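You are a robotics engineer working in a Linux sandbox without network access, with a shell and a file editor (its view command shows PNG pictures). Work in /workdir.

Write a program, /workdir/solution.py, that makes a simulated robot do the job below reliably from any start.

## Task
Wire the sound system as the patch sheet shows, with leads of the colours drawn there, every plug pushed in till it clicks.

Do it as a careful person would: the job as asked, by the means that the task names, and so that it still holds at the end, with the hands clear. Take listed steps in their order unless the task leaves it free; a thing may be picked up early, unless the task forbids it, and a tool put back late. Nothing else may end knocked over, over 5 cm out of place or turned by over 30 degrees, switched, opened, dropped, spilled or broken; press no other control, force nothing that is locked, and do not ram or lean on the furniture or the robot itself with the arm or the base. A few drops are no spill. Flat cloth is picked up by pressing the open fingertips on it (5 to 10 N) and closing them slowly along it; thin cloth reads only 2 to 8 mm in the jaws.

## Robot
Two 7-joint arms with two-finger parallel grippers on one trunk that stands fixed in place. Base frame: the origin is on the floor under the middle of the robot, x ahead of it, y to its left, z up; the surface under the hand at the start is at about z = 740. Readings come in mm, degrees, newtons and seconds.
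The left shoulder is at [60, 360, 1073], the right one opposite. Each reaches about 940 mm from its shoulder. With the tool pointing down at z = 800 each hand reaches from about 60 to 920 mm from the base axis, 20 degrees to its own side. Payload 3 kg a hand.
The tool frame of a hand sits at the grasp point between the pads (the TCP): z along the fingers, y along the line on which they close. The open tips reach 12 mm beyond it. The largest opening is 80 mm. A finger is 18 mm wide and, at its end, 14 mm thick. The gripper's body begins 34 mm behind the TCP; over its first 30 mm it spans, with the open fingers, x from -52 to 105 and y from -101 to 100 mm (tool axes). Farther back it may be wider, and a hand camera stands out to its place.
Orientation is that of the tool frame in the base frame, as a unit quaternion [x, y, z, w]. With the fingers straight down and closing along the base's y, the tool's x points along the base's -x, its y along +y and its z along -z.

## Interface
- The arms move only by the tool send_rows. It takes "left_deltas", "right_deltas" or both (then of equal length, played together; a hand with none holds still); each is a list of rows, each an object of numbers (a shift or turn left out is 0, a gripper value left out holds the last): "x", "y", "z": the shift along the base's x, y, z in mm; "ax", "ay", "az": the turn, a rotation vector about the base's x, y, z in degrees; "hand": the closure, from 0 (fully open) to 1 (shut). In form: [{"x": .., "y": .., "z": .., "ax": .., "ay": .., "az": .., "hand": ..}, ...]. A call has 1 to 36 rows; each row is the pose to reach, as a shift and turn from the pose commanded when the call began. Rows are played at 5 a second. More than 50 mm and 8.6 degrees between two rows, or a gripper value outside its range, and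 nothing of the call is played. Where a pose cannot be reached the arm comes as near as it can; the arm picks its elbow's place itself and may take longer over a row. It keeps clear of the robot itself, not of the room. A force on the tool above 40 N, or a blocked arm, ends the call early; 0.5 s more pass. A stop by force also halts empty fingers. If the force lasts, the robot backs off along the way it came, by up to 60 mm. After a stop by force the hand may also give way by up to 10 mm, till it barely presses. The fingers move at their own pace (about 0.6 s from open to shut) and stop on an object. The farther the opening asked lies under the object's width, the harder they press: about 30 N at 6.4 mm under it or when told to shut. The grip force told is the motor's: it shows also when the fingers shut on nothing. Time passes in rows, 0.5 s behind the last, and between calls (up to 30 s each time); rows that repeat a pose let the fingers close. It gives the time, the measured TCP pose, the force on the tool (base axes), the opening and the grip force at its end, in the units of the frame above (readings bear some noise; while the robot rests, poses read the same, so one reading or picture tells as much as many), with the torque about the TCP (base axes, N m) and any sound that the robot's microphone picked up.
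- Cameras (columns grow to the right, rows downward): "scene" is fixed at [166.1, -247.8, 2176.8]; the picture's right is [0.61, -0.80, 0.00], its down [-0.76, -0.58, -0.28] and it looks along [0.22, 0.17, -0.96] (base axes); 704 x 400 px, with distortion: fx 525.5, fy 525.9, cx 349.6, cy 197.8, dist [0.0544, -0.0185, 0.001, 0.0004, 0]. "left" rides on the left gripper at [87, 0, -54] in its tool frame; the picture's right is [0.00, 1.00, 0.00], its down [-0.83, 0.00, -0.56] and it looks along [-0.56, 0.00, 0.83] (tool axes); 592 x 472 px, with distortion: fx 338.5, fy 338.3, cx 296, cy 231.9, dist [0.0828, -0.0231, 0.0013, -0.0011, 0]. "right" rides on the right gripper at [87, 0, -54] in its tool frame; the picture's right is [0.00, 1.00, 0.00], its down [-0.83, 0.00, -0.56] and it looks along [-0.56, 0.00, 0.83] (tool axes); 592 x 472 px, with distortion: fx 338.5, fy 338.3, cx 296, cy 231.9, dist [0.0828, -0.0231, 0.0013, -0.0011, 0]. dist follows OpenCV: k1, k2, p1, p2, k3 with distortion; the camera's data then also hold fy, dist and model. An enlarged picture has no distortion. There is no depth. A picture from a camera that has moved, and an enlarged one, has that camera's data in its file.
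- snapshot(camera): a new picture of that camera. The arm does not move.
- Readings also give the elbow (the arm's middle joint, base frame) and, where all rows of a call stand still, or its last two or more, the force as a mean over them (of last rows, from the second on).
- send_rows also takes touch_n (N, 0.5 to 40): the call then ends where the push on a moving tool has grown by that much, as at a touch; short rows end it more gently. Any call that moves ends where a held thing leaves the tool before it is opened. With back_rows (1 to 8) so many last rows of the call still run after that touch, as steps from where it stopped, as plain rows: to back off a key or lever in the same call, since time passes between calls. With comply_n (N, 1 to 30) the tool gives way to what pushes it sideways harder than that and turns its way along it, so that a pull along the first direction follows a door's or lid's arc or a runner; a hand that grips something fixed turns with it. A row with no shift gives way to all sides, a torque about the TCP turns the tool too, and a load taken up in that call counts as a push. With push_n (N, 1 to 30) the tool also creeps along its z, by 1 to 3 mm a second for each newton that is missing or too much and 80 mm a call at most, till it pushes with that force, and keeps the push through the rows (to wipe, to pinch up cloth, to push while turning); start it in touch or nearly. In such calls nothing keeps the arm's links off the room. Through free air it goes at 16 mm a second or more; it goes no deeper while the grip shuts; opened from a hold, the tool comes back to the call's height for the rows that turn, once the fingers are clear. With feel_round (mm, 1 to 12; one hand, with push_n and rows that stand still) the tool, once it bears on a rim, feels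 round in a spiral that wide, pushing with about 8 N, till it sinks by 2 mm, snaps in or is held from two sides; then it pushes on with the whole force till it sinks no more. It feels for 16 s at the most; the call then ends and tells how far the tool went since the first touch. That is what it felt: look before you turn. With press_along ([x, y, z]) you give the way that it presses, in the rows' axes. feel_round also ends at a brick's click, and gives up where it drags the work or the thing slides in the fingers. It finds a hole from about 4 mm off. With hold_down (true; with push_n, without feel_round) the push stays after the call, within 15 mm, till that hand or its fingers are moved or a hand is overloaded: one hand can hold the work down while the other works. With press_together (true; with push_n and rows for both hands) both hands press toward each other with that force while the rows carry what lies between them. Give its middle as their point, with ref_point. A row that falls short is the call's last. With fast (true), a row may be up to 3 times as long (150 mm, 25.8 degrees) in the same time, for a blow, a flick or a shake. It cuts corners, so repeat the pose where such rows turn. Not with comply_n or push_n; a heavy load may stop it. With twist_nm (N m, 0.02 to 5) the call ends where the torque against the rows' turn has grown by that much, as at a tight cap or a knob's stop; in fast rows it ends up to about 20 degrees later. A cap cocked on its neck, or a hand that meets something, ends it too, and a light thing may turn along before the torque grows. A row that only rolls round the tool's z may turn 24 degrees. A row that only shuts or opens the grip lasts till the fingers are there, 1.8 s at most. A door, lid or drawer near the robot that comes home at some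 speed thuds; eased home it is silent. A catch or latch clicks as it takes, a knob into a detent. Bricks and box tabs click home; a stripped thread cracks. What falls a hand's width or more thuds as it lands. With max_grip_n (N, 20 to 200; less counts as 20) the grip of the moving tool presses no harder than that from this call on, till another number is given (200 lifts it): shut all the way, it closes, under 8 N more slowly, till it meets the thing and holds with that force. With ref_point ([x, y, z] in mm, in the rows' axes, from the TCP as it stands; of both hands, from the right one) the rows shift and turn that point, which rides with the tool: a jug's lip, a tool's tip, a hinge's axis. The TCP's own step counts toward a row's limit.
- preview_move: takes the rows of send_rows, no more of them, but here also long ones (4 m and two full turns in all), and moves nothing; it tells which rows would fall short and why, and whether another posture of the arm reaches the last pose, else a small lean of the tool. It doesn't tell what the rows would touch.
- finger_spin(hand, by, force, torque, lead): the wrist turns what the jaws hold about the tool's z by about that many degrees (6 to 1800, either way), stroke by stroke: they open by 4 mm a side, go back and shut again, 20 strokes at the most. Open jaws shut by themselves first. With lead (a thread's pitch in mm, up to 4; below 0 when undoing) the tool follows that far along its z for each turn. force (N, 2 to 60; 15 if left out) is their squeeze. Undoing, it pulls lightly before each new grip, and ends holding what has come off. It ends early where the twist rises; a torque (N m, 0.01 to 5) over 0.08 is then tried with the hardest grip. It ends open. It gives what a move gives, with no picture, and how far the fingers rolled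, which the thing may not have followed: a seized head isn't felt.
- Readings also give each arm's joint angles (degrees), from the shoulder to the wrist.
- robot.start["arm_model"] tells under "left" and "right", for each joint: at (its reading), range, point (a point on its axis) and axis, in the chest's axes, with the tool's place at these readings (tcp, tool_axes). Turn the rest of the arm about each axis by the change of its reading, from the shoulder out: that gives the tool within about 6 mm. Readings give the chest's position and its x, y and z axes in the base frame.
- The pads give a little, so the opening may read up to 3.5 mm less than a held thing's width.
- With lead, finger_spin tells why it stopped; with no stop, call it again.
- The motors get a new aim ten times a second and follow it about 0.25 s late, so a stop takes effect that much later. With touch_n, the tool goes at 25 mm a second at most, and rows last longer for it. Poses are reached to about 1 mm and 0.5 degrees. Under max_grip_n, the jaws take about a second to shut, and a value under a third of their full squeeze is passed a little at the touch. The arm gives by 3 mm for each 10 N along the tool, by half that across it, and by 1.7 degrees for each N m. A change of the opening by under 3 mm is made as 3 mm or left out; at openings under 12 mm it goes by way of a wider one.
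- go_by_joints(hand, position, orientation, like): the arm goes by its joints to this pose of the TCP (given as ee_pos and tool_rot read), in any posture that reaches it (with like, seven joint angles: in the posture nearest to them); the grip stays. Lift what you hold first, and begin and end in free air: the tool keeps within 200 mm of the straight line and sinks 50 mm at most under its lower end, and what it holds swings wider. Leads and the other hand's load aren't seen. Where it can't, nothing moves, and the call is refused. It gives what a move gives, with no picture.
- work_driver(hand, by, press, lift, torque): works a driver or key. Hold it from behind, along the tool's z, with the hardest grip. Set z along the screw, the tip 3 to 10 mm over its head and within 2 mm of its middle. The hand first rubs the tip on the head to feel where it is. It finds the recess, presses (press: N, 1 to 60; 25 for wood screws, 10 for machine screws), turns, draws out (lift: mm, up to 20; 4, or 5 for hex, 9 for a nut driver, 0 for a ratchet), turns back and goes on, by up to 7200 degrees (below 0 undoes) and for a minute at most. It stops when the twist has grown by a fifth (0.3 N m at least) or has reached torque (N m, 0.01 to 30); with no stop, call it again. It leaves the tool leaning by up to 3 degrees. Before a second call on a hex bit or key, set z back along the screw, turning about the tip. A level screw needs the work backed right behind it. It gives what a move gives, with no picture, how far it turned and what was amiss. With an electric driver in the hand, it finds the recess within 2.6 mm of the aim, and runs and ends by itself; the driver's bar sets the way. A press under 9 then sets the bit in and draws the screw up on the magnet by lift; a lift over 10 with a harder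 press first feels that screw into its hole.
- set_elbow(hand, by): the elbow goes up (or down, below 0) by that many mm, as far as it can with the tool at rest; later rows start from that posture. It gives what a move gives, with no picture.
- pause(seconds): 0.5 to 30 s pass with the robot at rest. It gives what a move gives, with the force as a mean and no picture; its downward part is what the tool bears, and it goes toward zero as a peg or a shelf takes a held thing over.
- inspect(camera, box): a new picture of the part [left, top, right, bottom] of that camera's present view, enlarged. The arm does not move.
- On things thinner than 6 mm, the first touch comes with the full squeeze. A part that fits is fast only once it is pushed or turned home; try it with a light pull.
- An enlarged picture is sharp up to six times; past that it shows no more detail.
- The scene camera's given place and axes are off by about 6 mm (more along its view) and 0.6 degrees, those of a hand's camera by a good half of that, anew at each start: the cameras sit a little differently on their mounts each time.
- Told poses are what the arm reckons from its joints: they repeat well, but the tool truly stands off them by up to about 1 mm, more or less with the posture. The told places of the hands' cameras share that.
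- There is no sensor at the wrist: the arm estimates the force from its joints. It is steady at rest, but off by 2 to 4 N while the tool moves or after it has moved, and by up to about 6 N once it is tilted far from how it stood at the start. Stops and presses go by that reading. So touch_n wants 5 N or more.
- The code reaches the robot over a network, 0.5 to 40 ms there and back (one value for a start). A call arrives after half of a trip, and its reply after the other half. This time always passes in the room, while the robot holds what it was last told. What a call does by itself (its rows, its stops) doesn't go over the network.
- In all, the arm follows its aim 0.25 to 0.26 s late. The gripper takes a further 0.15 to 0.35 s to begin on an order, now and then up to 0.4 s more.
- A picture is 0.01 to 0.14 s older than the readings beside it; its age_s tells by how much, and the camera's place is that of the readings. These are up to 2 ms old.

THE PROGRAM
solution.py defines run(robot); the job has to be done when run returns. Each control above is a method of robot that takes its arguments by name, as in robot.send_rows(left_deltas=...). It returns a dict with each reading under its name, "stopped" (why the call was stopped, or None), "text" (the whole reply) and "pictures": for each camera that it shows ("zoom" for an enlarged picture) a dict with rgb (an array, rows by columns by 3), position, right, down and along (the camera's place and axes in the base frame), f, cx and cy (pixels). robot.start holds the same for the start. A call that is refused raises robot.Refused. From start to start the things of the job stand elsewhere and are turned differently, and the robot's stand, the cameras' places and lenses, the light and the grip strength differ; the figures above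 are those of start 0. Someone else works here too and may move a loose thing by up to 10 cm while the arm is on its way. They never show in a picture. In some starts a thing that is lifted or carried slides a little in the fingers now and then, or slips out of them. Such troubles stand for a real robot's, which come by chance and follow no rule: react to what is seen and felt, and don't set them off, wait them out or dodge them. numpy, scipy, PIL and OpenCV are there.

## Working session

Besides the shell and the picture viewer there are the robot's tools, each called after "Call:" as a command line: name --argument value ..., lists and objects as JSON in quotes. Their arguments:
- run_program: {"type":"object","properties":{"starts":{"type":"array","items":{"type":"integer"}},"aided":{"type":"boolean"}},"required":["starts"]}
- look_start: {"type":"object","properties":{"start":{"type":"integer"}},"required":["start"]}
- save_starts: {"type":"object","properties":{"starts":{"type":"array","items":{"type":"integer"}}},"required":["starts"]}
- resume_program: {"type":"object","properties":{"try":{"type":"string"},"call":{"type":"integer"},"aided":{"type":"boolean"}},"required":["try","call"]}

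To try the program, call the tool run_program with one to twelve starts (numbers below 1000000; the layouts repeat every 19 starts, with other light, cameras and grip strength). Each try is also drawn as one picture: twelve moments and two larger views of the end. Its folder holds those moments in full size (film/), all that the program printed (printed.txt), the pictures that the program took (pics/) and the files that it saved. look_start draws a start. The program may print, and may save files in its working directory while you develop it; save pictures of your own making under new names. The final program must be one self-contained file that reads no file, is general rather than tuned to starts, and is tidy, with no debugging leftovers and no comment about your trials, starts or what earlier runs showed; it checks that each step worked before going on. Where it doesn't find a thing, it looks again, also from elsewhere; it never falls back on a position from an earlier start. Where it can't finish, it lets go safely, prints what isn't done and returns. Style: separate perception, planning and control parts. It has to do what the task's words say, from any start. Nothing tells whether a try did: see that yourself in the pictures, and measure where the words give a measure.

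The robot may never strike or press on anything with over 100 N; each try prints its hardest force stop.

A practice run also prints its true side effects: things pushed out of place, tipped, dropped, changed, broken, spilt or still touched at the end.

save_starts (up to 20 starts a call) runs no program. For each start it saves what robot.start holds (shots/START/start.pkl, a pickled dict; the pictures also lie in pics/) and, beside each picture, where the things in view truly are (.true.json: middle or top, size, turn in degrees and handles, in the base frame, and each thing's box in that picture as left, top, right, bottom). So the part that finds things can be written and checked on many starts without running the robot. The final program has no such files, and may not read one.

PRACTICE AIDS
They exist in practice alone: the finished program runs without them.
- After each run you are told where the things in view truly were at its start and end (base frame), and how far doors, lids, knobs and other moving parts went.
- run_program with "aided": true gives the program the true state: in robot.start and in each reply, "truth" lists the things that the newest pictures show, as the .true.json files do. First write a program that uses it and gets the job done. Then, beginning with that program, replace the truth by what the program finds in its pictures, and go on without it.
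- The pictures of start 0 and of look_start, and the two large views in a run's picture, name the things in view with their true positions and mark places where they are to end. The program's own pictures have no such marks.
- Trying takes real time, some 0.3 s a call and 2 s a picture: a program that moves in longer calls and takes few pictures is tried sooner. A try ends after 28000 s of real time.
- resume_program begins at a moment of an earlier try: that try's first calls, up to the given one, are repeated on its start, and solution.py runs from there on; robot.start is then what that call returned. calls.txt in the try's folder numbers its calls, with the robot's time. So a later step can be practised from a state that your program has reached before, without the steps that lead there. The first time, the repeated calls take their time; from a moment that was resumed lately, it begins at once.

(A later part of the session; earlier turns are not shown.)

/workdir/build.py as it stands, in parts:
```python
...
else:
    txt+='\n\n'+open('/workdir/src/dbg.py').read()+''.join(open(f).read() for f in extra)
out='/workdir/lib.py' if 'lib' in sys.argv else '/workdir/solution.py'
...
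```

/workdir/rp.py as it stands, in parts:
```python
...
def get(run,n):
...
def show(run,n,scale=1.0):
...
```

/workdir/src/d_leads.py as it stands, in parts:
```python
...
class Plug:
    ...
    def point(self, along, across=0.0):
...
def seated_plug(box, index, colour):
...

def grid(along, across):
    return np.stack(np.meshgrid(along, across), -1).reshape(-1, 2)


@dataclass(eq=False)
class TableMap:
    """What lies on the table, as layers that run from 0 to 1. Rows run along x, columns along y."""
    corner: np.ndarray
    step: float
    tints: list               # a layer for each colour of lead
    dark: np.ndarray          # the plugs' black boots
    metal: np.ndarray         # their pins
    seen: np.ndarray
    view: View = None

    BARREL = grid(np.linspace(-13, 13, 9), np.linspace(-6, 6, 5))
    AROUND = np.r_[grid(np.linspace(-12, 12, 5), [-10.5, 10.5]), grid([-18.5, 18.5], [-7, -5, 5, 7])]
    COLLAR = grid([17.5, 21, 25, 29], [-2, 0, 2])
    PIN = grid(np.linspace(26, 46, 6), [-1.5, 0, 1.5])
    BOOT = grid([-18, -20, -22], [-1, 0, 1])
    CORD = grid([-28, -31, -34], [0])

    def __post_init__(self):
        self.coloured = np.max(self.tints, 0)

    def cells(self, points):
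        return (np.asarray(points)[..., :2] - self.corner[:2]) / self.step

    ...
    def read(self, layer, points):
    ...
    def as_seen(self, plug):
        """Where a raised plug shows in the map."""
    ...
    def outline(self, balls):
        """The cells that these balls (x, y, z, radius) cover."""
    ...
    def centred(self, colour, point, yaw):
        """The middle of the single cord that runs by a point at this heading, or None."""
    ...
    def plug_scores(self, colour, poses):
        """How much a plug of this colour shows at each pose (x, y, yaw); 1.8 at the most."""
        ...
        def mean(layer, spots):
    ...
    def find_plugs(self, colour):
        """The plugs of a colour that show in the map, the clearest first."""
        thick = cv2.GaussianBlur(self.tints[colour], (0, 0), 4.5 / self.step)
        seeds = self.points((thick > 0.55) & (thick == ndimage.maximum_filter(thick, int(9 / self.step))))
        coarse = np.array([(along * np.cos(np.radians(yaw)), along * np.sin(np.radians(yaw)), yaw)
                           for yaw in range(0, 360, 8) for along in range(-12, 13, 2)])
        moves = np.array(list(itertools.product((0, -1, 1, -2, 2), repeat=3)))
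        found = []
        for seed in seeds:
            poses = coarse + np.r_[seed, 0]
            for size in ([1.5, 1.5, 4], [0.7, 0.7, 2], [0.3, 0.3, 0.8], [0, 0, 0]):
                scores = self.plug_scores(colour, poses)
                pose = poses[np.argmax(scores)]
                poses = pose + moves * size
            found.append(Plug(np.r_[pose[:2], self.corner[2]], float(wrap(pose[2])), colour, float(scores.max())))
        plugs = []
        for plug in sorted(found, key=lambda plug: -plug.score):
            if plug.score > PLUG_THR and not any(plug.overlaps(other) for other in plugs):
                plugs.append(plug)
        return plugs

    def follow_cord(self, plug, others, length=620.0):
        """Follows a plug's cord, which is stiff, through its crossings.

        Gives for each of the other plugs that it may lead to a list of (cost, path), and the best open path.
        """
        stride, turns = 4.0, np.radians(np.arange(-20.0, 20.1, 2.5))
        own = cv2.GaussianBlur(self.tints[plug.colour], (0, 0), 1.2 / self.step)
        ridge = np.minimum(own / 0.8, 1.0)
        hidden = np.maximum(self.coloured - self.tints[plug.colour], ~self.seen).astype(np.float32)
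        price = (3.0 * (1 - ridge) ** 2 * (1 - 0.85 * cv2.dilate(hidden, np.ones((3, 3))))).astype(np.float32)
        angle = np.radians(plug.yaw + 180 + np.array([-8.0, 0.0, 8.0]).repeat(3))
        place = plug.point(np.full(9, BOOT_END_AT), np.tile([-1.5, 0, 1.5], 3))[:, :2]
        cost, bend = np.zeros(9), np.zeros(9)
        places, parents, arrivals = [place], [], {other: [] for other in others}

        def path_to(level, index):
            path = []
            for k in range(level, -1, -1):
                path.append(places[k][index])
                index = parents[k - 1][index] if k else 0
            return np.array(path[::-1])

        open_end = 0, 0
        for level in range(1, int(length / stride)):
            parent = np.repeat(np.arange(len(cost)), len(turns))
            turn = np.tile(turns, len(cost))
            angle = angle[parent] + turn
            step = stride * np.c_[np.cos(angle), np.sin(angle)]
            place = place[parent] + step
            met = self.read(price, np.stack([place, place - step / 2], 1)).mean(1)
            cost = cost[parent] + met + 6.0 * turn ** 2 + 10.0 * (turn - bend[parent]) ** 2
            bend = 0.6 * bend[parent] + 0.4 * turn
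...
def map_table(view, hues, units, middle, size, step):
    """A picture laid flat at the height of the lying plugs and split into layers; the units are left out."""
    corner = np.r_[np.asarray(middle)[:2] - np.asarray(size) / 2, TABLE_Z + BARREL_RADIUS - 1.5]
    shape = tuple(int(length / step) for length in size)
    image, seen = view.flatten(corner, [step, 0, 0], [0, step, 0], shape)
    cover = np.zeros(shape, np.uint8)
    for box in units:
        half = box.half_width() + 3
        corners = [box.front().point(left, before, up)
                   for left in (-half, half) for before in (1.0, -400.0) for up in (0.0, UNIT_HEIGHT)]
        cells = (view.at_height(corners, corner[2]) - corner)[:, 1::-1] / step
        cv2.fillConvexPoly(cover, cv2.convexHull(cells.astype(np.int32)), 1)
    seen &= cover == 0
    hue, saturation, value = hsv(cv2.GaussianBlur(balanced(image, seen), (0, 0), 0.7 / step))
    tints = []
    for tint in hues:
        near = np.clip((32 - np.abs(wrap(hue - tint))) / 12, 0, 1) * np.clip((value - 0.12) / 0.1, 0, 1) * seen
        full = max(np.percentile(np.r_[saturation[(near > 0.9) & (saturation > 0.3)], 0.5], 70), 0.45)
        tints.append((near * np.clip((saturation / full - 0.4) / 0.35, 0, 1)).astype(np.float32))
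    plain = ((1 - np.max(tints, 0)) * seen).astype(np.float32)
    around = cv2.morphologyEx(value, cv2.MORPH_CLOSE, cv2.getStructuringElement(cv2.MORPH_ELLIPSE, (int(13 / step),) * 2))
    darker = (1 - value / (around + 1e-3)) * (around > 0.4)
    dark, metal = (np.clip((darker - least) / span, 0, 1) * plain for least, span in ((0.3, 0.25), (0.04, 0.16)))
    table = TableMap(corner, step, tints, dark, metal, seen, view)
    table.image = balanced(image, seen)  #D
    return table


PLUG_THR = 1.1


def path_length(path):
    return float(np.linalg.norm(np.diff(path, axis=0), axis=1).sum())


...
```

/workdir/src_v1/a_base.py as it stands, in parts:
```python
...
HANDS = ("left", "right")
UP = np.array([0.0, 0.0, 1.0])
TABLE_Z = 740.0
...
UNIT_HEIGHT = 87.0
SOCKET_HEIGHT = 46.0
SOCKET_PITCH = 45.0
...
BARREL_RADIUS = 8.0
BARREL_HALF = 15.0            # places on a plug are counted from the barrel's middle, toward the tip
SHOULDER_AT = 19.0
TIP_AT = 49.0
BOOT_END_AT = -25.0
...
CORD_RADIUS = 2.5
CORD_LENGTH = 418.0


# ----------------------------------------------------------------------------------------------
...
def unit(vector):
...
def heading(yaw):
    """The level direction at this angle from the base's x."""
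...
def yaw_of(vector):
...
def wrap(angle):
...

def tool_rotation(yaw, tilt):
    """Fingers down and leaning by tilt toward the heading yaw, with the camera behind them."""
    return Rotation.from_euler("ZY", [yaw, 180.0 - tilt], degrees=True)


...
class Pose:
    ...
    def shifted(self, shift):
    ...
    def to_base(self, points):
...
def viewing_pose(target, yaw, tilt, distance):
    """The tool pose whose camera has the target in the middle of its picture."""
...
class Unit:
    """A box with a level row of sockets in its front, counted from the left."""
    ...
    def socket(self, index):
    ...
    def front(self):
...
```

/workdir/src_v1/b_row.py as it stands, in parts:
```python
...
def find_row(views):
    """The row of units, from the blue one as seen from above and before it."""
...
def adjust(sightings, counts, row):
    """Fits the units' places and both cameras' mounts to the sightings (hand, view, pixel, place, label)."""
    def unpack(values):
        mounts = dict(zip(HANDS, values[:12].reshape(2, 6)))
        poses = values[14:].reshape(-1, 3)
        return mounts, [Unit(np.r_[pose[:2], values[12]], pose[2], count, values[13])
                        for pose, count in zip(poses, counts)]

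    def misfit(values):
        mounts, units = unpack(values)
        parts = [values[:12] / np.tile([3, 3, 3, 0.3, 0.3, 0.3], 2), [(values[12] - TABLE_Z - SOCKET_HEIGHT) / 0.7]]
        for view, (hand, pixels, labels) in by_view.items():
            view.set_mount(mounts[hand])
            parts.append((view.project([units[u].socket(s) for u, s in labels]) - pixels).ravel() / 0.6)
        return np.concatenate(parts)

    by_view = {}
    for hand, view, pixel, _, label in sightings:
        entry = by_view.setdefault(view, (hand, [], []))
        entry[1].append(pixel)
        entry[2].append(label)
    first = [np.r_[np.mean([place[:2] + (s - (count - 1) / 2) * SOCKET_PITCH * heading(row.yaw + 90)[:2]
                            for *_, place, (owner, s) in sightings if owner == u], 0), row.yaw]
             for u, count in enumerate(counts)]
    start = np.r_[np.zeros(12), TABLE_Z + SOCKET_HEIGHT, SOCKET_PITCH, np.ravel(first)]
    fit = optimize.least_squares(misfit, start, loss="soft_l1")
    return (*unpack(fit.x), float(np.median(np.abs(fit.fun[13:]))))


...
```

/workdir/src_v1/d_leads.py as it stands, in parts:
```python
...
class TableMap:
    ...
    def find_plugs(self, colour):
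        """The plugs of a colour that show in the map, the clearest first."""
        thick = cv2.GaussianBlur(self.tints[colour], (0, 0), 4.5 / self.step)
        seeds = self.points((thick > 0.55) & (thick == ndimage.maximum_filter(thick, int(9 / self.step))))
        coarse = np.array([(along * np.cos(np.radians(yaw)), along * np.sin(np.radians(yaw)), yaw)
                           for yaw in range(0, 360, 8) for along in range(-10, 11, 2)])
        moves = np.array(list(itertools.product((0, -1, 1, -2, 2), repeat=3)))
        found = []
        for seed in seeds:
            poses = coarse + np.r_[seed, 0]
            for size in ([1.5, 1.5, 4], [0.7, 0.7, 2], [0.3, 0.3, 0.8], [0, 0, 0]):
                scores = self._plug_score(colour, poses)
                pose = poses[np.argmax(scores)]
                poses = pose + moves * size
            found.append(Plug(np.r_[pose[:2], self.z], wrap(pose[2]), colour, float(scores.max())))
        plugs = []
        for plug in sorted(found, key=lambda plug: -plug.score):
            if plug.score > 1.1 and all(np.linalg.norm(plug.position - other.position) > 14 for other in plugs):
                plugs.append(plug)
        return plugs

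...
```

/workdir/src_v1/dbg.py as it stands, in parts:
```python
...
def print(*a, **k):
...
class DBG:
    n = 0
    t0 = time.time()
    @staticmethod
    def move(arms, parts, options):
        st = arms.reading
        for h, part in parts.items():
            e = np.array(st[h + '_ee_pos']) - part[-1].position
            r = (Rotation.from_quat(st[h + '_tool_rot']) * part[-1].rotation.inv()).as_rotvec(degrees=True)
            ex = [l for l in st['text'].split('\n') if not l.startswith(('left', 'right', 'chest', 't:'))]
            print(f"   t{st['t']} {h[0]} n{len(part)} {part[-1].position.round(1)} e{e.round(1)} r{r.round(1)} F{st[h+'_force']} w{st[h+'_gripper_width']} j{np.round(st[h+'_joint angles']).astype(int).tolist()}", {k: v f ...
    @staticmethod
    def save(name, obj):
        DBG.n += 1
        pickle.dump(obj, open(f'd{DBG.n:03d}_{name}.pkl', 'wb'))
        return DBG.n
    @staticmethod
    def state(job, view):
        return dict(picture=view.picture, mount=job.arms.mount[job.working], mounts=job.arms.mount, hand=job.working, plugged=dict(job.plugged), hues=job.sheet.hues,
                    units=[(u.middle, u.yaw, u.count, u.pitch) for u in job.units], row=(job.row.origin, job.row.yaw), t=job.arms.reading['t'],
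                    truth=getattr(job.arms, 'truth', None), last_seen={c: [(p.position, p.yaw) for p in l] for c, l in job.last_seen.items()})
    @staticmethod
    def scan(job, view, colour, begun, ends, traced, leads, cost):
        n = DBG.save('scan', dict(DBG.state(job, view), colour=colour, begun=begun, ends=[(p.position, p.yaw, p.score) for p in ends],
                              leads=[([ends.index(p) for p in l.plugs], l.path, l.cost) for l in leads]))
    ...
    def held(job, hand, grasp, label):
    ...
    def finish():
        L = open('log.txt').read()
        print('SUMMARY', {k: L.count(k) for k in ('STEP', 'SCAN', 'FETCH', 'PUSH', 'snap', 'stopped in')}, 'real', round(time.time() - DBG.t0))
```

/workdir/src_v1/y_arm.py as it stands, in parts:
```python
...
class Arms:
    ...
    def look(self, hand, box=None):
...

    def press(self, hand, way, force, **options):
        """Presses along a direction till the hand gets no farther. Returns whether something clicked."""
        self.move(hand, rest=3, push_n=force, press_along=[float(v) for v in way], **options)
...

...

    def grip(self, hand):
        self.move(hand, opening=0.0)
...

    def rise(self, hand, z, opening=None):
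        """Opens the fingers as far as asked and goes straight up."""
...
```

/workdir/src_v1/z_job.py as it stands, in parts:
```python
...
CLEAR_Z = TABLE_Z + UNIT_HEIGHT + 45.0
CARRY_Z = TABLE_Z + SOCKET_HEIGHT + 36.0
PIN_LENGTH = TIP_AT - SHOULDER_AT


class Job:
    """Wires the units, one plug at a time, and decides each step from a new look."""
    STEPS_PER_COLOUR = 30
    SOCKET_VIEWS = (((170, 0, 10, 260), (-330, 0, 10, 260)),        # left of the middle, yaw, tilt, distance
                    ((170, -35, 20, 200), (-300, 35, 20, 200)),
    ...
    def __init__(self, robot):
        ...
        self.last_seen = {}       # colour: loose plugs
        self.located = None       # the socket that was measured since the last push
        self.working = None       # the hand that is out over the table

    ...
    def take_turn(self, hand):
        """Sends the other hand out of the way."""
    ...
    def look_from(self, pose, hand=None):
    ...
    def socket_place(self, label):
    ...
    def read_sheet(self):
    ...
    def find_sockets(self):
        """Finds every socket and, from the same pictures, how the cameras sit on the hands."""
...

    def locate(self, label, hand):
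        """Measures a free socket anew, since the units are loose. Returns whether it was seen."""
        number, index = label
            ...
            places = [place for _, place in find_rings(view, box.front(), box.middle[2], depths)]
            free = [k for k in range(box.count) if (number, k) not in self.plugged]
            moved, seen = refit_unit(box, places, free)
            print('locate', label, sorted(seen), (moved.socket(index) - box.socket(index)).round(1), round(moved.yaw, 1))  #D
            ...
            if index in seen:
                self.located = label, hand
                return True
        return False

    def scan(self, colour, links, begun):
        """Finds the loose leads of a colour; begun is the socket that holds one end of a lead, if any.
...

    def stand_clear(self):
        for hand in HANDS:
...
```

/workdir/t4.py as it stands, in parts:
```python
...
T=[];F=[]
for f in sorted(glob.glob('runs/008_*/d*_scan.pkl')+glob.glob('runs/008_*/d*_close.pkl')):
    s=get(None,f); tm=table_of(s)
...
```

```bash
cd /workdir && python3 - <<'E'
s=open('src/a_base.py').read()
s=s.replace("CORD_LENGTH = 418.0\n","CORD_LENGTH = 418.0\nLYING_HEIGHT = 6.5            # at which plugs and cords on the table are mapped\n")
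s=s.replace('''def tool_rotation(''','''def grid(along, across):
    return np.stack(np.meshgrid(along, across), -1).reshape(-1, 2)


def local(points, origin, yaw):
    """Level points as (along, across) from a place and heading."""
    offsets = np.asarray(points)[..., :2] - origin[:2]
    return offsets @ heading(yaw)[:2], offsets @ heading(yaw + 90)[:2]


def path_length(path):
    return float(np.linalg.norm(np.diff(path, axis=0), axis=1).sum())


def resampled(path, spacing):
    lengths = np.r_[0, np.cumsum(np.linalg.norm(np.diff(path, axis=0), axis=1))]
    return np.stack([np.interp(np.arange(0, lengths[-1] + 1e-6, spacing), lengths, column) for column in path.T], -1)


def turning(path):
    """By how much a path turns to the left in all."""
    steps = np.diff(path, axis=0)
    angles = np.unwrap(np.arctan2(steps[:, 1], steps[:, 0]))
    return float(np.degrees(angles[-1] - angles[0]))


def tool_rotation(''')
open('src/a_base.py','w').write(s)

s=open('src/b_row.py').read()
s=s.replace('''        poses = values[14:].reshape(-1, 3)
        return mounts, [Unit(np.r_[pose[:2], values[12]], pose[2], count, values[13])
                        for pose, count in zip(poses, counts)]
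''','''        return mounts, [Unit(np.r_[pose[:2], TABLE_Z + SOCKET_HEIGHT], pose[2], count, values[12])
                        for pose, count in zip(values[13:].reshape(-1, 3), counts)]
''')
s=s.replace('''        parts = [values[:12] / np.tile([3, 3, 3, 0.3, 0.3, 0.3], 2), [(values[12] - TABLE_Z - SOCKET_HEIGHT) / 0.7]]''','''        parts = [values[:12] / np.tile([3, 3, 3, 0.3, 0.3, 0.3], 2)]''')
s=s.replace("np.r_[np.zeros(12), TABLE_Z + SOCKET_HEIGHT, SOCKET_PITCH, np.ravel(first)]","np.r_[np.zeros(12), SOCKET_PITCH, np.ravel(first)]")
s=s.replace("fit.fun[13:]","fit.fun[12:]")
open('src/b_row.py','w').write(s)

s=open('src/d_leads.py').read()
s=s.replace('''def grid(along, across):
    return np.stack(np.meshgrid(along, across), -1).reshape(-1, 2)


''','')
s=s.replace("plug.score > PLUG_THR","plug.score > 1.1").replace("PLUG_THR = 1.1\n\n\n","")
s=s.replace('''    """A picture laid flat at the height of the lying plugs and split into layers; the units are left out."""
    corner = np.r_[np.asarray(middle)[:2] - np.asarray(size) / 2, TABLE_Z + BARREL_RADIUS - 1.5]
''','''    """A picture laid flat on the level plane through middle and split into layers; these units are left out."""
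    corner = middle - np.r_[size, 0.0] / 2
''')
s=s.replace("cv2.dilate(hidden, np.ones((3, 3)))","cv2.dilate(hidden, np.ones((5, 5)))")
s=s.replace("        open_end = 0, 0\n","        open_end = 3, 0\n")
s=s[:s.index("def path_length(path):")]+'''def standing_out(view, hues, box, index, colour):
    """How far the plug in a socket stands out from home, seen from above. None if no plug shows there."""
    home = seated_plug(box, index, colour)
    table = map_table(view, hues, [], home.point(-40), (150, 150), 0.5)
    shifts = grid(np.arange(-8.0, 26.1, 0.5), np.arange(-4.0, 4.1))
    scores = table.plug_scores(colour, np.c_[home.point(*(shifts * [-1, 1]).T)[:, :2], np.full(len(shifts), box.yaw)])
    print('   seat', index, shifts[np.argmax(scores)], scores.max().round(2))  #D
    return float(np.median(shifts[scores > scores.max() - 0.01, 0])) if scores.max() > 0.7 else None


class Relief:
    """Maps of one part of the table from three sides, joined to tell how high things are."""
    HEIGHTS = np.arange(-10.0, 59.0, 2.0)

    def __init__(self, tables):
        self.tables = tables
        self.bare = [np.clip(table.seen - table.coloured - table.dark, 0, 1) for table in tables]

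    def _most(self, layers, height):
        """What at least two of the maps show at one place of this height."""
        a, b, c = (table.lifted(layer, height) for table, layer in zip(self.tables, layers))
        return np.maximum(np.minimum(a, b), np.minimum(np.maximum(a, b), c))

    def _filled(self, layers, height):
        """The same, where the third doesn't see the bare table either."""
        bare = np.max([table.lifted(layer, height) for table, layer in zip(self.tables, self.bare)], 0)
        return np.minimum(self._most(layers, height), 1 - bare)

    def lying(self):
        """The map of what lies on the table itself."""
        tints = [np.max([self._filled(layers, height) for height in (0.0, 2.5, 5.0, 7.5)], 0)
                 for layers in zip(*(table.tints for table in self.tables))]
        dark, metal, seen = (self._most(layers, BARREL_RADIUS) for layers in zip(
            *((table.dark, table.metal, table.seen.astype(np.float32)) for table in self.tables)))
        return TableMap(self.tables[0].corner, self.tables[0].step, tints, dark, metal, seen > 0.5)

    def others(self, plug, path):
        """The cords and barrels but for this plug and its cord, as (x, y, height over the table)."""
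        cord = resampled(path, 2.0)
        balls = [np.c_[cord, np.tile([TABLE_Z + height, CORD_RADIUS + 2.5], (len(cord), 1))] for height in (2.5, 7.0)]
        barrel = plug.point(*grid(np.arange(-14.0, 14.1, 2.0), [-5.0, 0.0, 5.0]).T)[:, :2]
        balls += [np.c_[barrel, np.tile([TABLE_Z + height, 5.0], (len(barrel), 1))] for height in (3.0, 8.0, 13.0)]
        filled = False
        for colour, layers in enumerate(zip(*(table.tints for table in self.tables))):
            if colour == plug.colour:
                layers = [layer * (1 - table.outline(np.concatenate(balls))) for table, layer in zip(self.tables, layers)]
            filled = filled | np.stack([self._filled(layers, height) > 0.5 for height in self.HEIGHTS], -1)
        edges = np.diff(filled.astype(np.int8), prepend=0, append=0)
        bottom, top = np.argwhere(edges > 0), np.argwhere(edges < 0)
        heights = (self.HEIGHTS[bottom[:, 2]] + self.HEIGHTS[top[:, 2] - 1]) / 2
        points = np.c_[self.tables[0].corner[:2] + self.tables[0].step * bottom[:, :2], heights]
        return points[(heights > -4) & (heights < SOCKET_HEIGHT + 6)]


@dataclass(eq=False)
class Lead:
    """Two plugs and the cord from the first to the second."""
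    plugs: tuple
    path: np.ndarray
    cost: float

    def reversed(self):
        return Lead(self.plugs[::-1], self.path[::-1], self.cost)


def trace_leads(table, ends):
    """The likeliest cord between every two of the plugs, and from each of them to a plug that doesn't show."""
    leads = {}
    for end in ends:
        arrivals, path = table.follow_cord(end, [other for other in ends if other is not end])
        yaw = yaw_of(path[-1] - path[-3])
        unseen = Plug(np.r_[path[-1], end.position[2]] - BOOT_END_AT * heading(yaw), yaw, end.colour, 0.0)
        leads[frozenset([end])] = Lead((end, unseen), path, 25.0)
        for other, routes in arrivals.items():
            for cost, path in routes:
                cost += 2.0 * np.log1p(((path_length(path) - CORD_LENGTH) / 14.0) ** 2)
                key = frozenset((end, other))
                if key not in leads or cost < leads[key].cost:
                    leads[key] = Lead((end, other), path, cost)
    for first, second in itertools.combinations(ends, 2):
        key = frozenset((first, second))
        if key not in leads or leads[key].cost > 30.0:
            parts = leads[frozenset([first])].path, leads[frozenset([second])].path[::-1]
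            leads[key] = Lead((first, second), np.concatenate(parts), 30.0)
    return leads


def pairings(ends, leads, count):
    """Every way to make count leads of the plugs; a plug may be left over as a false one."""
    if count == 0:
        yield []
    elif ends:
        yield from pairings(ends[1:], leads, count)
        for other in ends:
            for rest in pairings([end for end in ends[1:] if end is not other], leads, count - 1):
                yield [leads[frozenset((ends[0], other))]] + rest


'''
open('src/d_leads.py','w').write(s)
E
cat > src/e_plan.py <<'E'
# ----------------------------------------------------------------------------------------------
# Planning
# ----------------------------------------------------------------------------------------------

BARREL_GRIP_Z = TABLE_Z + 14.5
CORD_GRIP_Z = TABLE_Z + 13.6
CORD_OPENING = 14.0
FINGER_THICKNESS = 14.0
STEERING_LENGTH = 100.0       # a cord held this near its boot still carries the plug


@dataclass
class Grasp:
    """Where the hand takes hold; along is that place on the plug.

    Under raised cords the shut fingers come down at a gate, a shift from there, and slide in at
    the height hover, which pushes the cords aside.
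    """
    position: np.ndarray
    yaw: float
    tilt: float
    opening: float
    along: float = 0.0
    hover: float = 0.0
    gate: np.ndarray = field(default_factory=lambda: np.zeros(3))

    def pose(self):
        return Pose(self.position, tool_rotation(self.yaw, self.tilt))


class Reach:
    """Which poses the arms reach with ease."""

    def __init__(self, start):
        chest, axes = np.array(start["chest position"]), np.array(start["chest axes"])
        self.shoulders = {hand: chest + np.array(start["arm_model"][hand]["point"][1]) @ axes for hand in HANDS}

    def strain(self, hand, *poses):
        """0 in the middle of the arm's range and 1 at its end, for the worst of the poses."""
        strains = []
        for pose in poses:
            axis = pose.rotation.apply(UP)
            arm = pose.position - 207.0 * axis - self.shoulders[hand]
            stretch = np.linalg.norm(arm - 88.0 * unit(arm - (arm @ axis) * axis))
            twist = wrap(yaw_of(-pose.rotation.apply([1.0, 0, 0])) - yaw_of(arm) - 20.0)
            strains += [abs(stretch - 465.0) / 235.0, abs(twist) / 125.0]
        return max(strains)

    def best_hand(self, *poses):
        return min(HANDS, key=lambda hand: self.strain(hand, *poses))

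    def reaches(self, *poses):
        return self.strain(self.best_hand(*poses), *poses) < 1.0


def hand_underside(opening):
    """Points on the lower faces of the gripper's body, its camera and its fingers, in the tool frame."""
    inner = opening / 2
    faces = [(-30, 30, 0, 50, -34), (-22, 22, 50, 102, -34), (-52, -25, 0, 16, -44), (70, 105, 0, 22, -43),
             (-9, 9, inner, inner + FINGER_THICKNESS, 12), (-11, 11, inner, inner + 26, -15)]
    points = np.concatenate([np.insert(grid(np.linspace(x0, x1, 7), np.r_[np.arange(y0, y1, 5.0), y1]), 2, z, axis=1)
                             for x0, x1, y0, y1, z in faces])
    return np.r_[points, points * [1, -1, 1]]


def meets_units(pose, opening, units, plugged):
    """Whether the hand, come down from above, would meet a unit or a plug that is in."""
    points = pose.to_base(hand_underside(opening))
    for number, box in enumerate(units):
        left, before, height = box.front().left(points), box.front().before(points), points[:, 2] - box.middle[2]
        if np.any((before < 4) & (np.abs(left) < box.half_width() + 4) & (points[:, 2] < TABLE_Z + UNIT_HEIGHT + 3)):
            return True
        for index in (index for owner, index in plugged if owner == number):
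            aside = np.abs(left - box.front().left(box.socket(index)))
            for length, half_width, top in ((35.5, 10, 9), (46, 6, 3), (62, 5, -8)):
                if np.any((before < length) & (aside < half_width) & (height < top)):
                    return True
    return False


class Surroundings:
    """One plug, its cord and what else may be in the way of the fingers there."""

    def __init__(self, relief, lead, row, units, plugged):
        self.row, self.units, self.plugged = row, units, plugged
        self.table, self.plug, self.path = relief.lying(), lead.plugs[0], resampled(lead.path, 4.0)[:60]
        plugs = [plug for colour in range(len(self.table.tints)) for plug in self.table.find_plugs(colour)]
        same = [plug for plug in plugs if plug.colour == self.plug.colour
                and np.linalg.norm(plug.position - self.plug.position) < 14]
        self.lies_flat = bool(same)
        if same:
            self.plug = same[0]
            self.path = self.table.follow_cord(self.plug, [], 240.0)[1]
        bare = grid(np.r_[BOOT_END_AT:-BARREL_HALF, BARREL_HALF:TIP_AT], np.arange(-3.0, 3.1))
        self.points = np.concatenate([relief.others(self.plug, self.path)] + [
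            plug.point(*bare.T) - TABLE_Z * UP for plug in plugs if plug is not self.plug])

    def _areas(self, grasp, among, box, shifts=np.zeros((1, 2))):
        """The area of these points in a box (back, ahead, half width) round the grasp, for each shift of it."""
        along, across = local(self.points[among], grasp.position, grasp.yaw)
        near = np.hypot(along, across) < np.abs(box).sum() + np.linalg.norm(shifts, axis=1).max()
        along, across = along[near] - shifts[:, :1], across[near] - shifts[:, 1:]
        return ((along > box[0]) & (along < box[1]) & (np.abs(across) < box[2])).sum(1) * self.table.step ** 2

    def _under_fingers(self, grasp, among):
        return self._areas(grasp, among, (-12, 13, grasp.opening / 2 + FINGER_THICKNESS + 2.5))[0]

    def _find_gate(self, grasp, hover, length):
        """Gives the grasp a way in and out if it needs one; length is how far the load sticks out ahead.

        Returns the area of what is still in the way.
        """
        height = self.points[:, 2]
        stuck = (height < hover + 3) | (self.row.before(self.points) < 60)
        everything, load = np.full(len(height), True), (0, length, 9)
        blocked = self._under_fingers(grasp, stuck)
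        pushed = self._under_fingers(grasp, ~stuck) + self._areas(grasp, everything, load)[0]
        if pushed < 5:
            return blocked
        shifts = grid(np.arange(-96.0, 31.0, 6.0), np.arange(-60.0, 61.0, 6.0))
        raised = height > hover - 6
        covering = everything if self._areas(grasp, ~raised, load)[0] > 5 else raised
        left = self._areas(grasp, raised, (-14, 15, 18), shifts) + self._areas(grasp, covering, (0, length + 3, 11), shifts)
        for k in np.argsort(left + 0.3 * np.linalg.norm(shifts, axis=1))[:25]:
            gate = shifts[k, 0] * heading(grasp.yaw) + shifts[k, 1] * heading(grasp.yaw + 90)
            if (self.row.before(grasp.position + gate + length * heading(grasp.yaw)) > 12
                    and not meets_units(grasp.pose().shifted(gate + 4 * UP), 16.0, self.units, self.plugged)):
                grasp.gate, grasp.hover = gate, hover
                return blocked + left[k]
        return blocked + pushed

    def barrel_grasp(self, reaches):
        """The best grasp of the barrel and the area of what is in its way, or (None, inf)."""
        options, height = [], self.points[:, 2]
        for along, tilt, skew, opening in itertools.product((-2, -5, -8, 2), (12, 16), (0, -6, 6, -12, 12), (28, 23)):
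            grasp = Grasp(np.r_[self.plug.point(along)[:2], BARREL_GRIP_Z], self.plug.yaw + skew, tilt, opening, along)
            if self.lies_flat and opening > 20 + 0.45 * abs(skew) and reaches(grasp):
                area = self._under_fingers(grasp, height < 21) + 0.02 * self._under_fingers(grasp, height >= 21)
                options.append((area + abs(along + 2) / 3 + (tilt - 12) / 2 + abs(skew) / 3 + (28 - opening) / 3, grasp))
        for _, grasp in sorted(options, key=lambda option: option[0]):
            if not meets_units(grasp.pose(), grasp.opening, self.units, self.plugged):
                return grasp, self._find_gate(grasp, 18.0, TIP_AT - grasp.along + 2)
        return None, np.inf

    def cord_grasps(self, reach):
        """The grasps of the cord with nothing else lying under the fingers, as (length from the boot, grasp)."""
        for k in range(3, len(self.path) - 4):
            yaw = yaw_of(self.path[k - 3] - self.path[k + 3])
            spot = self.table.centred(self.plug.colour, self.path[k], yaw)
            for facing in (0, 180) if spot is not None else ():
                grasp = Grasp(np.r_[spot, CORD_GRIP_Z], wrap(yaw + facing), 4.0, CORD_OPENING)
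                if (reach.reaches(grasp.pose()) and self._under_fingers(grasp, self.points[:, 2] < 14) < 6
                        and not meets_units(grasp.pose(), grasp.opening, self.units, self.plugged)):
                    yield 4.0 * k, grasp

    def fetch_plan(self, reach, anchor, rng):
        """A grasp of the cord and the place to take it to, so that the plug comes to lie free. None if there is none.

        anchor is where the cord's other end is fixed, if it is.
        """
        raised = self.points[:, 2] >= 14
        grasps = sorted(self.cord_grasps(reach), key=lambda item: (
            item[0] + 0.2 * abs(wrap(item[1].yaw - self.row.yaw)) + 0.2 * self._under_fingers(item[1], raised)
            + rng.uniform(0, 12)))
        obstacles = cKDTree(np.r_[np.c_[self.points[:, :2], 16.0 * raised], [[-1e4, 0, 0]]])
        for length, grasp in grasps[:12]:
            if self._find_gate(grasp, 11.0, 0.0) > 6:
                continue
            options = []
            for back, left, turn in itertools.product(range(-120, 91, 30), range(-100, 101, 20), range(-75, 76, 15)):
                position = grasp.position + left * heading(self.row.yaw + 90) - back * heading(self.row.yaw)
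                goal = Grasp(position, grasp.yaw + turn, grasp.tilt, grasp.opening)
                slack = anchor is None or np.linalg.norm(position - anchor) < CORD_LENGTH - length - 50
                if slack and np.hypot(back, left) + abs(turn) > 25:
                    options.append((self._fetch_cost(grasp, goal, length, obstacles) + rng.uniform(0, 2), goal))
            for _, goal in sorted(options, key=lambda option: option[0])[:60]:
                if reach.reaches(grasp.pose(), goal.pose()) and not meets_units(goal.pose(), 20.0, self.units, self.plugged):
                    return grasp, goal
        return None

    def _fetch_cost(self, grasp, goal, length, obstacles):
        """How badly the plug and its cord would lie after the move, and how much the fingers would sweep along."""
        row = self.row
        points = np.r_[self.plug.point(np.linspace(TIP_AT, -BARREL_HALF, 5))[:, :2], self.path[:int(length / 4):3]]
        along, across = local(points, grasp.position, grasp.yaw)
        moved = goal.position[:2] + np.outer(along, heading(goal.yaw)[:2]) + np.outer(across, heading(goal.yaw + 90)[:2])
        if length > STEERING_LENGTH:
            drawn = (goal.position - grasp.position) @ unit(np.r_[points[-1] - points[0], 0])
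            trailing = points - drawn * heading(self.plug.yaw)[:2]
            share = np.linspace(0.15, 0.8, len(points))[:, None]
            moved = share * moved + (1 - share) * trailing
        way = np.linspace(grasp.position[:2], goal.position[:2], 6)[1:]
        room, swept = (obstacles.query(np.c_[places, np.zeros(len(places))])[0] for places in (moved, way))
        skew = abs(wrap(yaw_of(moved[0] - moved[4]) - row.yaw))
        return (np.maximum(0, [24, 28, 42, 46, 42] - room[:5]).sum() + 0.3 * np.maximum(0, 30 - room[5:]).mean()
                + 0.8 * np.maximum(0, 26 - swept).sum() + 0.5 * max(0, skew - 25) + 0.02 * abs(goal.yaw - grasp.yaw)
                + 2.0 * max(0, 45 - row.before(moved[0])) + 1.0 * max(0, row.before(moved[3]) - 210)
                + 3.0 * max(0, row.before(goal.position) - 320) + 0.04 * np.linalg.norm(goal.position - grasp.position))


def first_plugs(leads, links, places, plugged, row):
    """By which plug and in which socket a lead may be begun, so that few plugs end up under a cord.

    Gives pairs of a lead, with that plug first, and the socket; the best come first.
    """
    def shade(plug, label):
        return max(0.0, 1 - abs(row.left(plug.position) - row.left(places[label])) / 45)

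    loose = [plug for lead in leads for plug in lead.plugs]
    options = {}
    for lead, link, first in itertools.product(leads, links, (0, 1)):
        lead = lead if turning(lead.path) > 0 else lead.reversed()
        lead, (near, far) = (lead.reversed(), link.ends[::-1]) if first else (lead, link.ends)
        plug, partner = lead.plugs
        cost = 2 * shade(partner, near) + sum(shade(partner, label) for label in plugged)
        cost += sum(shade(other, label) for other in loose if other not in lead.plugs for label in link.ends)
        cost += 0.5 * max((shade(plug, label) for label in plugged), default=0.0) + 9.0 * (plug.score == 0)
        cost += (np.linalg.norm(plug.position - places[near]) + np.linalg.norm(partner.position - places[far])) / 400
        if plug not in options or cost < options[plug][0]:
            options[plug] = cost, lead, near
    return [option[1:] for option in sorted(options.values(), key=lambda option: option[0])]


E
python3 - <<'E'
s=open('/workdir/src/y_arm.py').read()
old=s[s.index("    def press(self"):s.index("    def grip(self")]
new='''    def press(self, hand, way, force, sway=0.0, **options):
        """Presses along a level direction, circling by sway meanwhile. Returns whether something clicked."""
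        here = self.aim[hand]
        ring = [here.shifted(sway * (np.cos(angle) * UP + np.sin(angle) * np.cross(UP, way)))
                for angle in np.linspace(0, 2 * np.pi, 9) if sway]
        self.move(hand, *ring, here, rest=3, push_n=force, press_along=[float(v) for v in way], **options)
        return any(word in str(self.reading.get("heard")) for word in ("snap", "click"))

    def come_down(self, hand, pose, opening=None):
        """Lowers the hand to a pose, gently at the end. Returns whether it got there."""
        height = self.aim[hand].position[2] - pose.position[2]
        if height < 50 or self.move(hand, pose.shifted(50 * UP), opening=opening):
            self.move(hand, *(pose.shifted(rest * UP) for rest in (4.0, 2.0, 1.0, 0.0)), opening=opening, stride=5.0,
                      touch_n=9.0)
        return self.pose(hand).position[2] - pose.position[2] < 3.0

'''
s=s.replace(old,new)
open('/workdir/src/y_arm.py','w').write(s)

s=open('/workdir/src/z_job.py').read()
s=s.replace('''        self.located = None       # the socket that was measured since the last push
''','''        self.bias = {hand: np.zeros(3) for hand in HANDS}       # where its plugs went home, from where they were aimed
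''')
s=s.replace('''            free = [k for k in range(box.count) if (number, k) not in self.plugged]
''','''            free = [k for k in range(box.count) if (number, k) not in self.plugged or k == index]
''')
s=s.replace('''                self.located = label, hand
''','')
s=s.replace("def locate(self, label, hand):",'def locate(self, label, hand=None):').replace('"""Measures a free socket anew, since the units are loose. Returns whether it was seen."""','"""Measures a socket anew, since the units are loose. Returns whether it was seen, and so is empty."""')
head=s[:s.index("    def scan(self")]
tail=s[s.index("    def stand_clear(self)"):]
mid='''    def scan(self, colour, count, begun):
        """Finds the count unfinished leads of a colour; begun are the sockets that hold one end of such a lead.

        Gives the leads, and for those sockets their leads with the loose plug first.
        """
        before = self.last_seen.get(colour, [])
        sockets = begun if before else [end for link in self.open_links(colour) for end in link.ends]
        marks = [self.row.left(place) for place in [plug.position for plug in before] + list(map(self.socket_place, sockets))]
        middle, best = (min(marks) + max(marks)) / 2, (-np.inf, [], {})
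        for shift, back in ((0, 150), (-110, 200), (110, 200), (-260, 170), (260, 170)):
            view = self.look_from(viewing_pose(self.row.point(middle + shift, back), self.row.yaw, -25, 420))
            table = map_table(view, self.sheet.hues, self.units, self.row.point(middle + shift, 220, LYING_HEIGHT),
                              (480, 800), 1.0)
            seated = {label: table.as_seen(seated_plug(self.units[label[0]], label[1], colour))
                      for label, tint in self.plugged.items() if tint == colour}
            loose = [plug for plug in table.find_plugs(colour) if not any(map(plug.overlaps, seated.values()))]
            anchors = {label: seated[label] for label in begun}
            certainty, leads = sort_out(table, list(anchors.values()), loose[:2 * count + 1], count, before)
            DBG.scan(self, view, colour, begun, list(anchors.values()) + loose, leads, certainty)  #D
            if certainty > best[0]:
                best = certainty, leads, anchors
            if certainty > 5.0:
                break
        _, leads, anchors = best
        self.last_seen[colour] = [plug for lead in leads for plug in lead.plugs if plug not in anchors.values()]
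        return leads, {label: lead.reversed() if lead.plugs[0] is anchor else lead
                       for label, anchor in anchors.items() for lead in leads if anchor in lead.plugs}

    def survey(self, lead, hand):
        """Three nearer looks at the lead's first plug and what is round it."""
        plug = lead.plugs[0]
        target = plug.point(-35)
        views = [self.look_from(viewing_pose(target, self.row.yaw + yaw, tilt, 320), hand)
                 for yaw, tilt in ((45, 0), (-45, 0), (0, -29))]
        DBG.close(self, views, lead)  #D
        relief = Relief([map_table(view, self.sheet.hues, self.units, plug.point(-55), (400, 400), 1.0) for view in views])
        return Surroundings(relief, lead, self.row, self.units, self.plugged)

    def measure_seats(self, labels):
        """How far the plugs in these sockets stand out from home; None for those that don't show."""
        gaps = {}
        for number, box in enumerate(self.units):
            indices = [index for owner, index in labels if owner == number]
            if indices:
                target = np.mean([box.socket(index) for index in indices], 0) - 30 * heading(box.yaw)
                view = self.look_from(viewing_pose(target, box.yaw, -24, 290))
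                DBG.save('seat', dict(DBG.state(self, view), number=number, indices=indices))  #D
                gaps.update({(number, index): standing_out(view, self.sheet.hues, box, index, self.plugged[number, index])
                             for index in indices})
        print('SEATS', gaps)  #D
        return gaps

    # Handling

    def take(self, hand, grasp, widths):
        """Goes down, closes the fingers and tells whether they hold something of such a width."""
        self.take_turn(hand)
        pose = grasp.pose()
        self.arms.move(hand, pose.shifted(grasp.gate + (CLEAR_Z - pose.position[2]) * UP),
                       opening=0.0 if grasp.hover else grasp.opening, rest=1)
        if (self.slide_in(hand, grasp) and self.arms.come_down(hand, pose, grasp.opening)
                and widths[0] < self.arms.grip(hand) < widths[1]):
            return True
        print('MISSED', self.arms.opening(hand), (self.arms.pose(hand).position - pose.position).round(1))  #D
        self.arms.rise(hand, CLEAR_Z, grasp.opening)
        return False

    def slide_in(self, hand, grasp):
        """Comes in by the grasp's gate, if it has one, and opens the fingers. Returns whether the way was free."""
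        if not grasp.hover:
            return True
        over = grasp.pose().shifted((TABLE_Z + grasp.hover + FINGERTIP - grasp.position[2]) * UP)
        return (self.arms.come_down(hand, over.shifted(grasp.gate)) and self.arms.move(hand, over, stride=5.0, touch_n=12.0)
                and self.arms.move(hand, opening=grasp.opening))

    def fetch(self, near, anchor):
        """Draws a plug that can't be taken where it lies into the open, by its cord. Returns whether there was a way."""
        plan = near.fetch_plan(self.reach, anchor, self.rng)
        print('FETCH', plan)  #D
        if plan is None:
            return False
        grasp, goal = plan
        hand = self.reach.best_hand(grasp.pose(), goal.pose())
        if self.take(hand, grasp, (1.5, 7.5)):
            lift = 9 * UP
            self.arms.move(hand, grasp.pose().shifted(lift), goal.pose().shifted(lift), stride=5.0, touch_n=10.0)
            self.arms.move(hand, self.arms.aim[hand].shifted(-0.6 * lift), stride=2.0, touch_n=6.0)
            self.arms.rise(hand, CLEAR_Z, grasp.opening + 4)
        return True

    def holds_barrel(self, hand):
        return BARREL_WIDTHS[0] < self.arms.opening(hand) < BARREL_WIDTHS[1]

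    def home_pose(self, hand, label, grasp):
        """Where the hand is once the plug that it holds is home."""
        box = self.units[label[0]]
        height = grasp.position[2] - TABLE_Z - BARREL_RADIUS
        position = box.socket(label[1]) - (SHOULDER_AT - grasp.along) * heading(box.yaw) + height * UP
        return Pose(position + self.bias[hand], tool_rotation(box.yaw, grasp.tilt))

    def carry(self, hand, grasp, home, way):
        """Lifts the plug over the others and brings it before its socket. Returns whether it got there."""
        free = grasp.pose().shifted(grasp.gate + 4 * UP)
        if grasp.gate.any():
            self.arms.move(hand, grasp.pose().shifted(4 * UP), free, stride=5.0, touch_n=12.0)
        back = max(TIP_AT + 26 - self.row.before(free.position), 0.0)
        lifted = free.shifted((CARRY_Z - free.position[2]) * UP - back * way)
        above = home.shifted((CARRY_Z - home.position[2]) * UP - (PIN_LENGTH + 22) * way)
        return (self.holds_barrel(hand)
                and self.arms.move(hand, free.shifted(2 * UP - min(back, 6) * way), lifted, above, stride=30.0)
                and self.holds_barrel(hand)
                and self.arms.move(hand, home.shifted(-(PIN_LENGTH + 5) * way), stride=15.0, rest=1)
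                and self.holds_barrel(hand))

    def find_hole(self, hand, home, way):
        """Feels for the hole and pushes. Tells whether the pin is in, and whether the plug clicked."""
        for radius in (4.0, 9.0):
            if self.arms.press(hand, way, 25.0, feel_round=radius):
                miss = self.arms.pose(hand).position - home.position
                self.bias[hand] = np.clip(self.bias[hand] + 0.5 * np.clip(miss - (miss @ way) * way, -2, 2), -2.5, 2.5)
                return True, True
            if not self.holds_barrel(hand):
                break
            if (home.position - self.arms.pose(hand).position) @ way < PIN_LENGTH - 7:
                return True, self.work_home(hand, way)
            self.arms.move(hand, home.shifted(-(PIN_LENGTH + 5) * way), stride=10.0)
        return False, False

    def work_home(self, hand, way):
        """Pushes a plug whose pin is in, with a growing sway that frees it where it jams, till it clicks."""
        return any(self.holds_barrel(hand) and self.arms.press(hand, way, 24.0, sway) for sway in (1.5, 2.5, 3.5))

    def let_go(self, hand, way):
        """Leaves a plug in its socket."""
        self.arms.move(hand, opening=25.0)
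        self.arms.move(hand, self.arms.aim[hand].shifted(25 * UP - 3 * way))
        self.arms.rise(hand, CLEAR_Z)

    def put_back(self, hand, grasp, way):
        """Lays the plug down near where it was taken."""
        self.arms.move(hand, self.arms.aim[hand].shifted(-15 * way))
        self.arms.rise(hand, CARRY_Z)
        place = grasp.pose().shifted(grasp.gate + UP)
        place = place.shifted(-max(110 - self.row.before(place.position), 0.0) * way)
        self.arms.move(hand, place.shifted((CARRY_Z - place.position[2]) * UP), stride=30.0)
        self.arms.come_down(hand, place)
        self.arms.rise(hand, CLEAR_Z, grasp.opening)

    def plug_in(self, hand, grasp, label, colour):
        if not self.locate(label, hand) or not self.take(hand, grasp, BARREL_WIDTHS):
            return
        grasp.position = np.r_[grasp.position[:2], self.arms.pose(hand).position[2]]
        home, way = self.home_pose(hand, label, grasp), heading(self.units[label[0]].yaw)
        inside = clicked = False
        if self.carry(hand, grasp, home, way):
            DBG.held(self, hand, grasp, label)  #D
            inside, clicked = self.find_hole(hand, home, way)
        print('PUSH', label, inside, clicked, (self.arms.pose(hand).position - home.position).round(1), self.bias[hand])  #D
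        if inside:
            self.plugged[label] = colour
            self.let_go(hand, way)
            if not clicked:
                self.check_seats([label])
        elif self.holds_barrel(hand):
            self.put_back(hand, grasp, way)
        else:
            self.arms.rise(hand, CLEAR_Z)

    def reseat(self, label, gap):
        """Takes a plug that stands out of its socket by the back of its barrel and pushes it home."""
        way = heading(self.units[label[0]].yaw)
        grasp = Grasp(BARREL_GRIP_Z * UP, self.units[label[0]].yaw, 12.0, 25.0, -5.0)
        hand = self.reach.best_hand(self.home_pose(HANDS[0], label, grasp))
        grasp.position = self.home_pose(hand, label, grasp).position - gap * way
        if self.take(hand, grasp, BARREL_WIDTHS):
            clicked = self.arms.press(hand, way, 24.0) or self.work_home(hand, way)
            print('RESEAT', label, gap, clicked, (self.arms.pose(hand).position - grasp.position).round(1))  #D
            self.let_go(hand, way)

    def check_seats(self, labels):
        """Pushes home the plugs that stand out and frees the sockets that have lost theirs. Gives those still amiss."""
        for attempt in range(4):
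            gaps = self.measure_seats(labels)
            labels = [label for label, gap in gaps.items() if gap is None or gap > 3.5]
            for label in labels:
                if gaps[label] is None and self.locate(label):
                    del self.plugged[label]
                elif gaps[label] is not None and attempt < 3:
                    self.reseat(label, gaps[label])
            labels = [label for label in labels if label in self.plugged]
        return labels

    # The order of the work

    def open_links(self, colour):
        return [link for link in self.sheet.links
                if link.colour == colour and not all(end in self.plugged for end in link.ends)]

    def step(self, colour, patience):
        """Looks at the leads of a colour and takes a plug a step nearer to its socket.

        patience is the area of cords that may lie under the fingers.
        """
        links = self.open_links(colour)
        missing = {end: other for link in links for end, other in (link.ends, link.ends[::-1]) if end in self.plugged}
        leads, begun = self.scan(colour, len(links), list(missing))
        if missing:
            choices = [(lead, missing[end], self.socket_place(end) - 70 * heading(self.row.yaw)) for end, lead in begun.items()]
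        else:
            places = {end: self.socket_place(end) for link in self.sheet.links for end in link.ends}
            choices = [(*choice, None) for choice in first_plugs(leads, links, places, self.plugged, self.row)]
        blocked = []
        for lead, label, anchor in choices:
            plug = lead.plugs[0]
            guess = Grasp(np.r_[plug.position[:2], BARREL_GRIP_Z], plug.yaw, 12.0, 0.0)
            hand = self.reach.best_hand(guess.pose(), self.home_pose(HANDS[0], label, guess))
            print('STEP', colour, label, hand, plug.position.round(), round(plug.yaw), round(self.reach.strain(hand, guess.pose(), self.home_pose(hand, label, guess)), 2))  #D
            near = self.survey(lead, hand)
            grasp, area = near.barrel_grasp(
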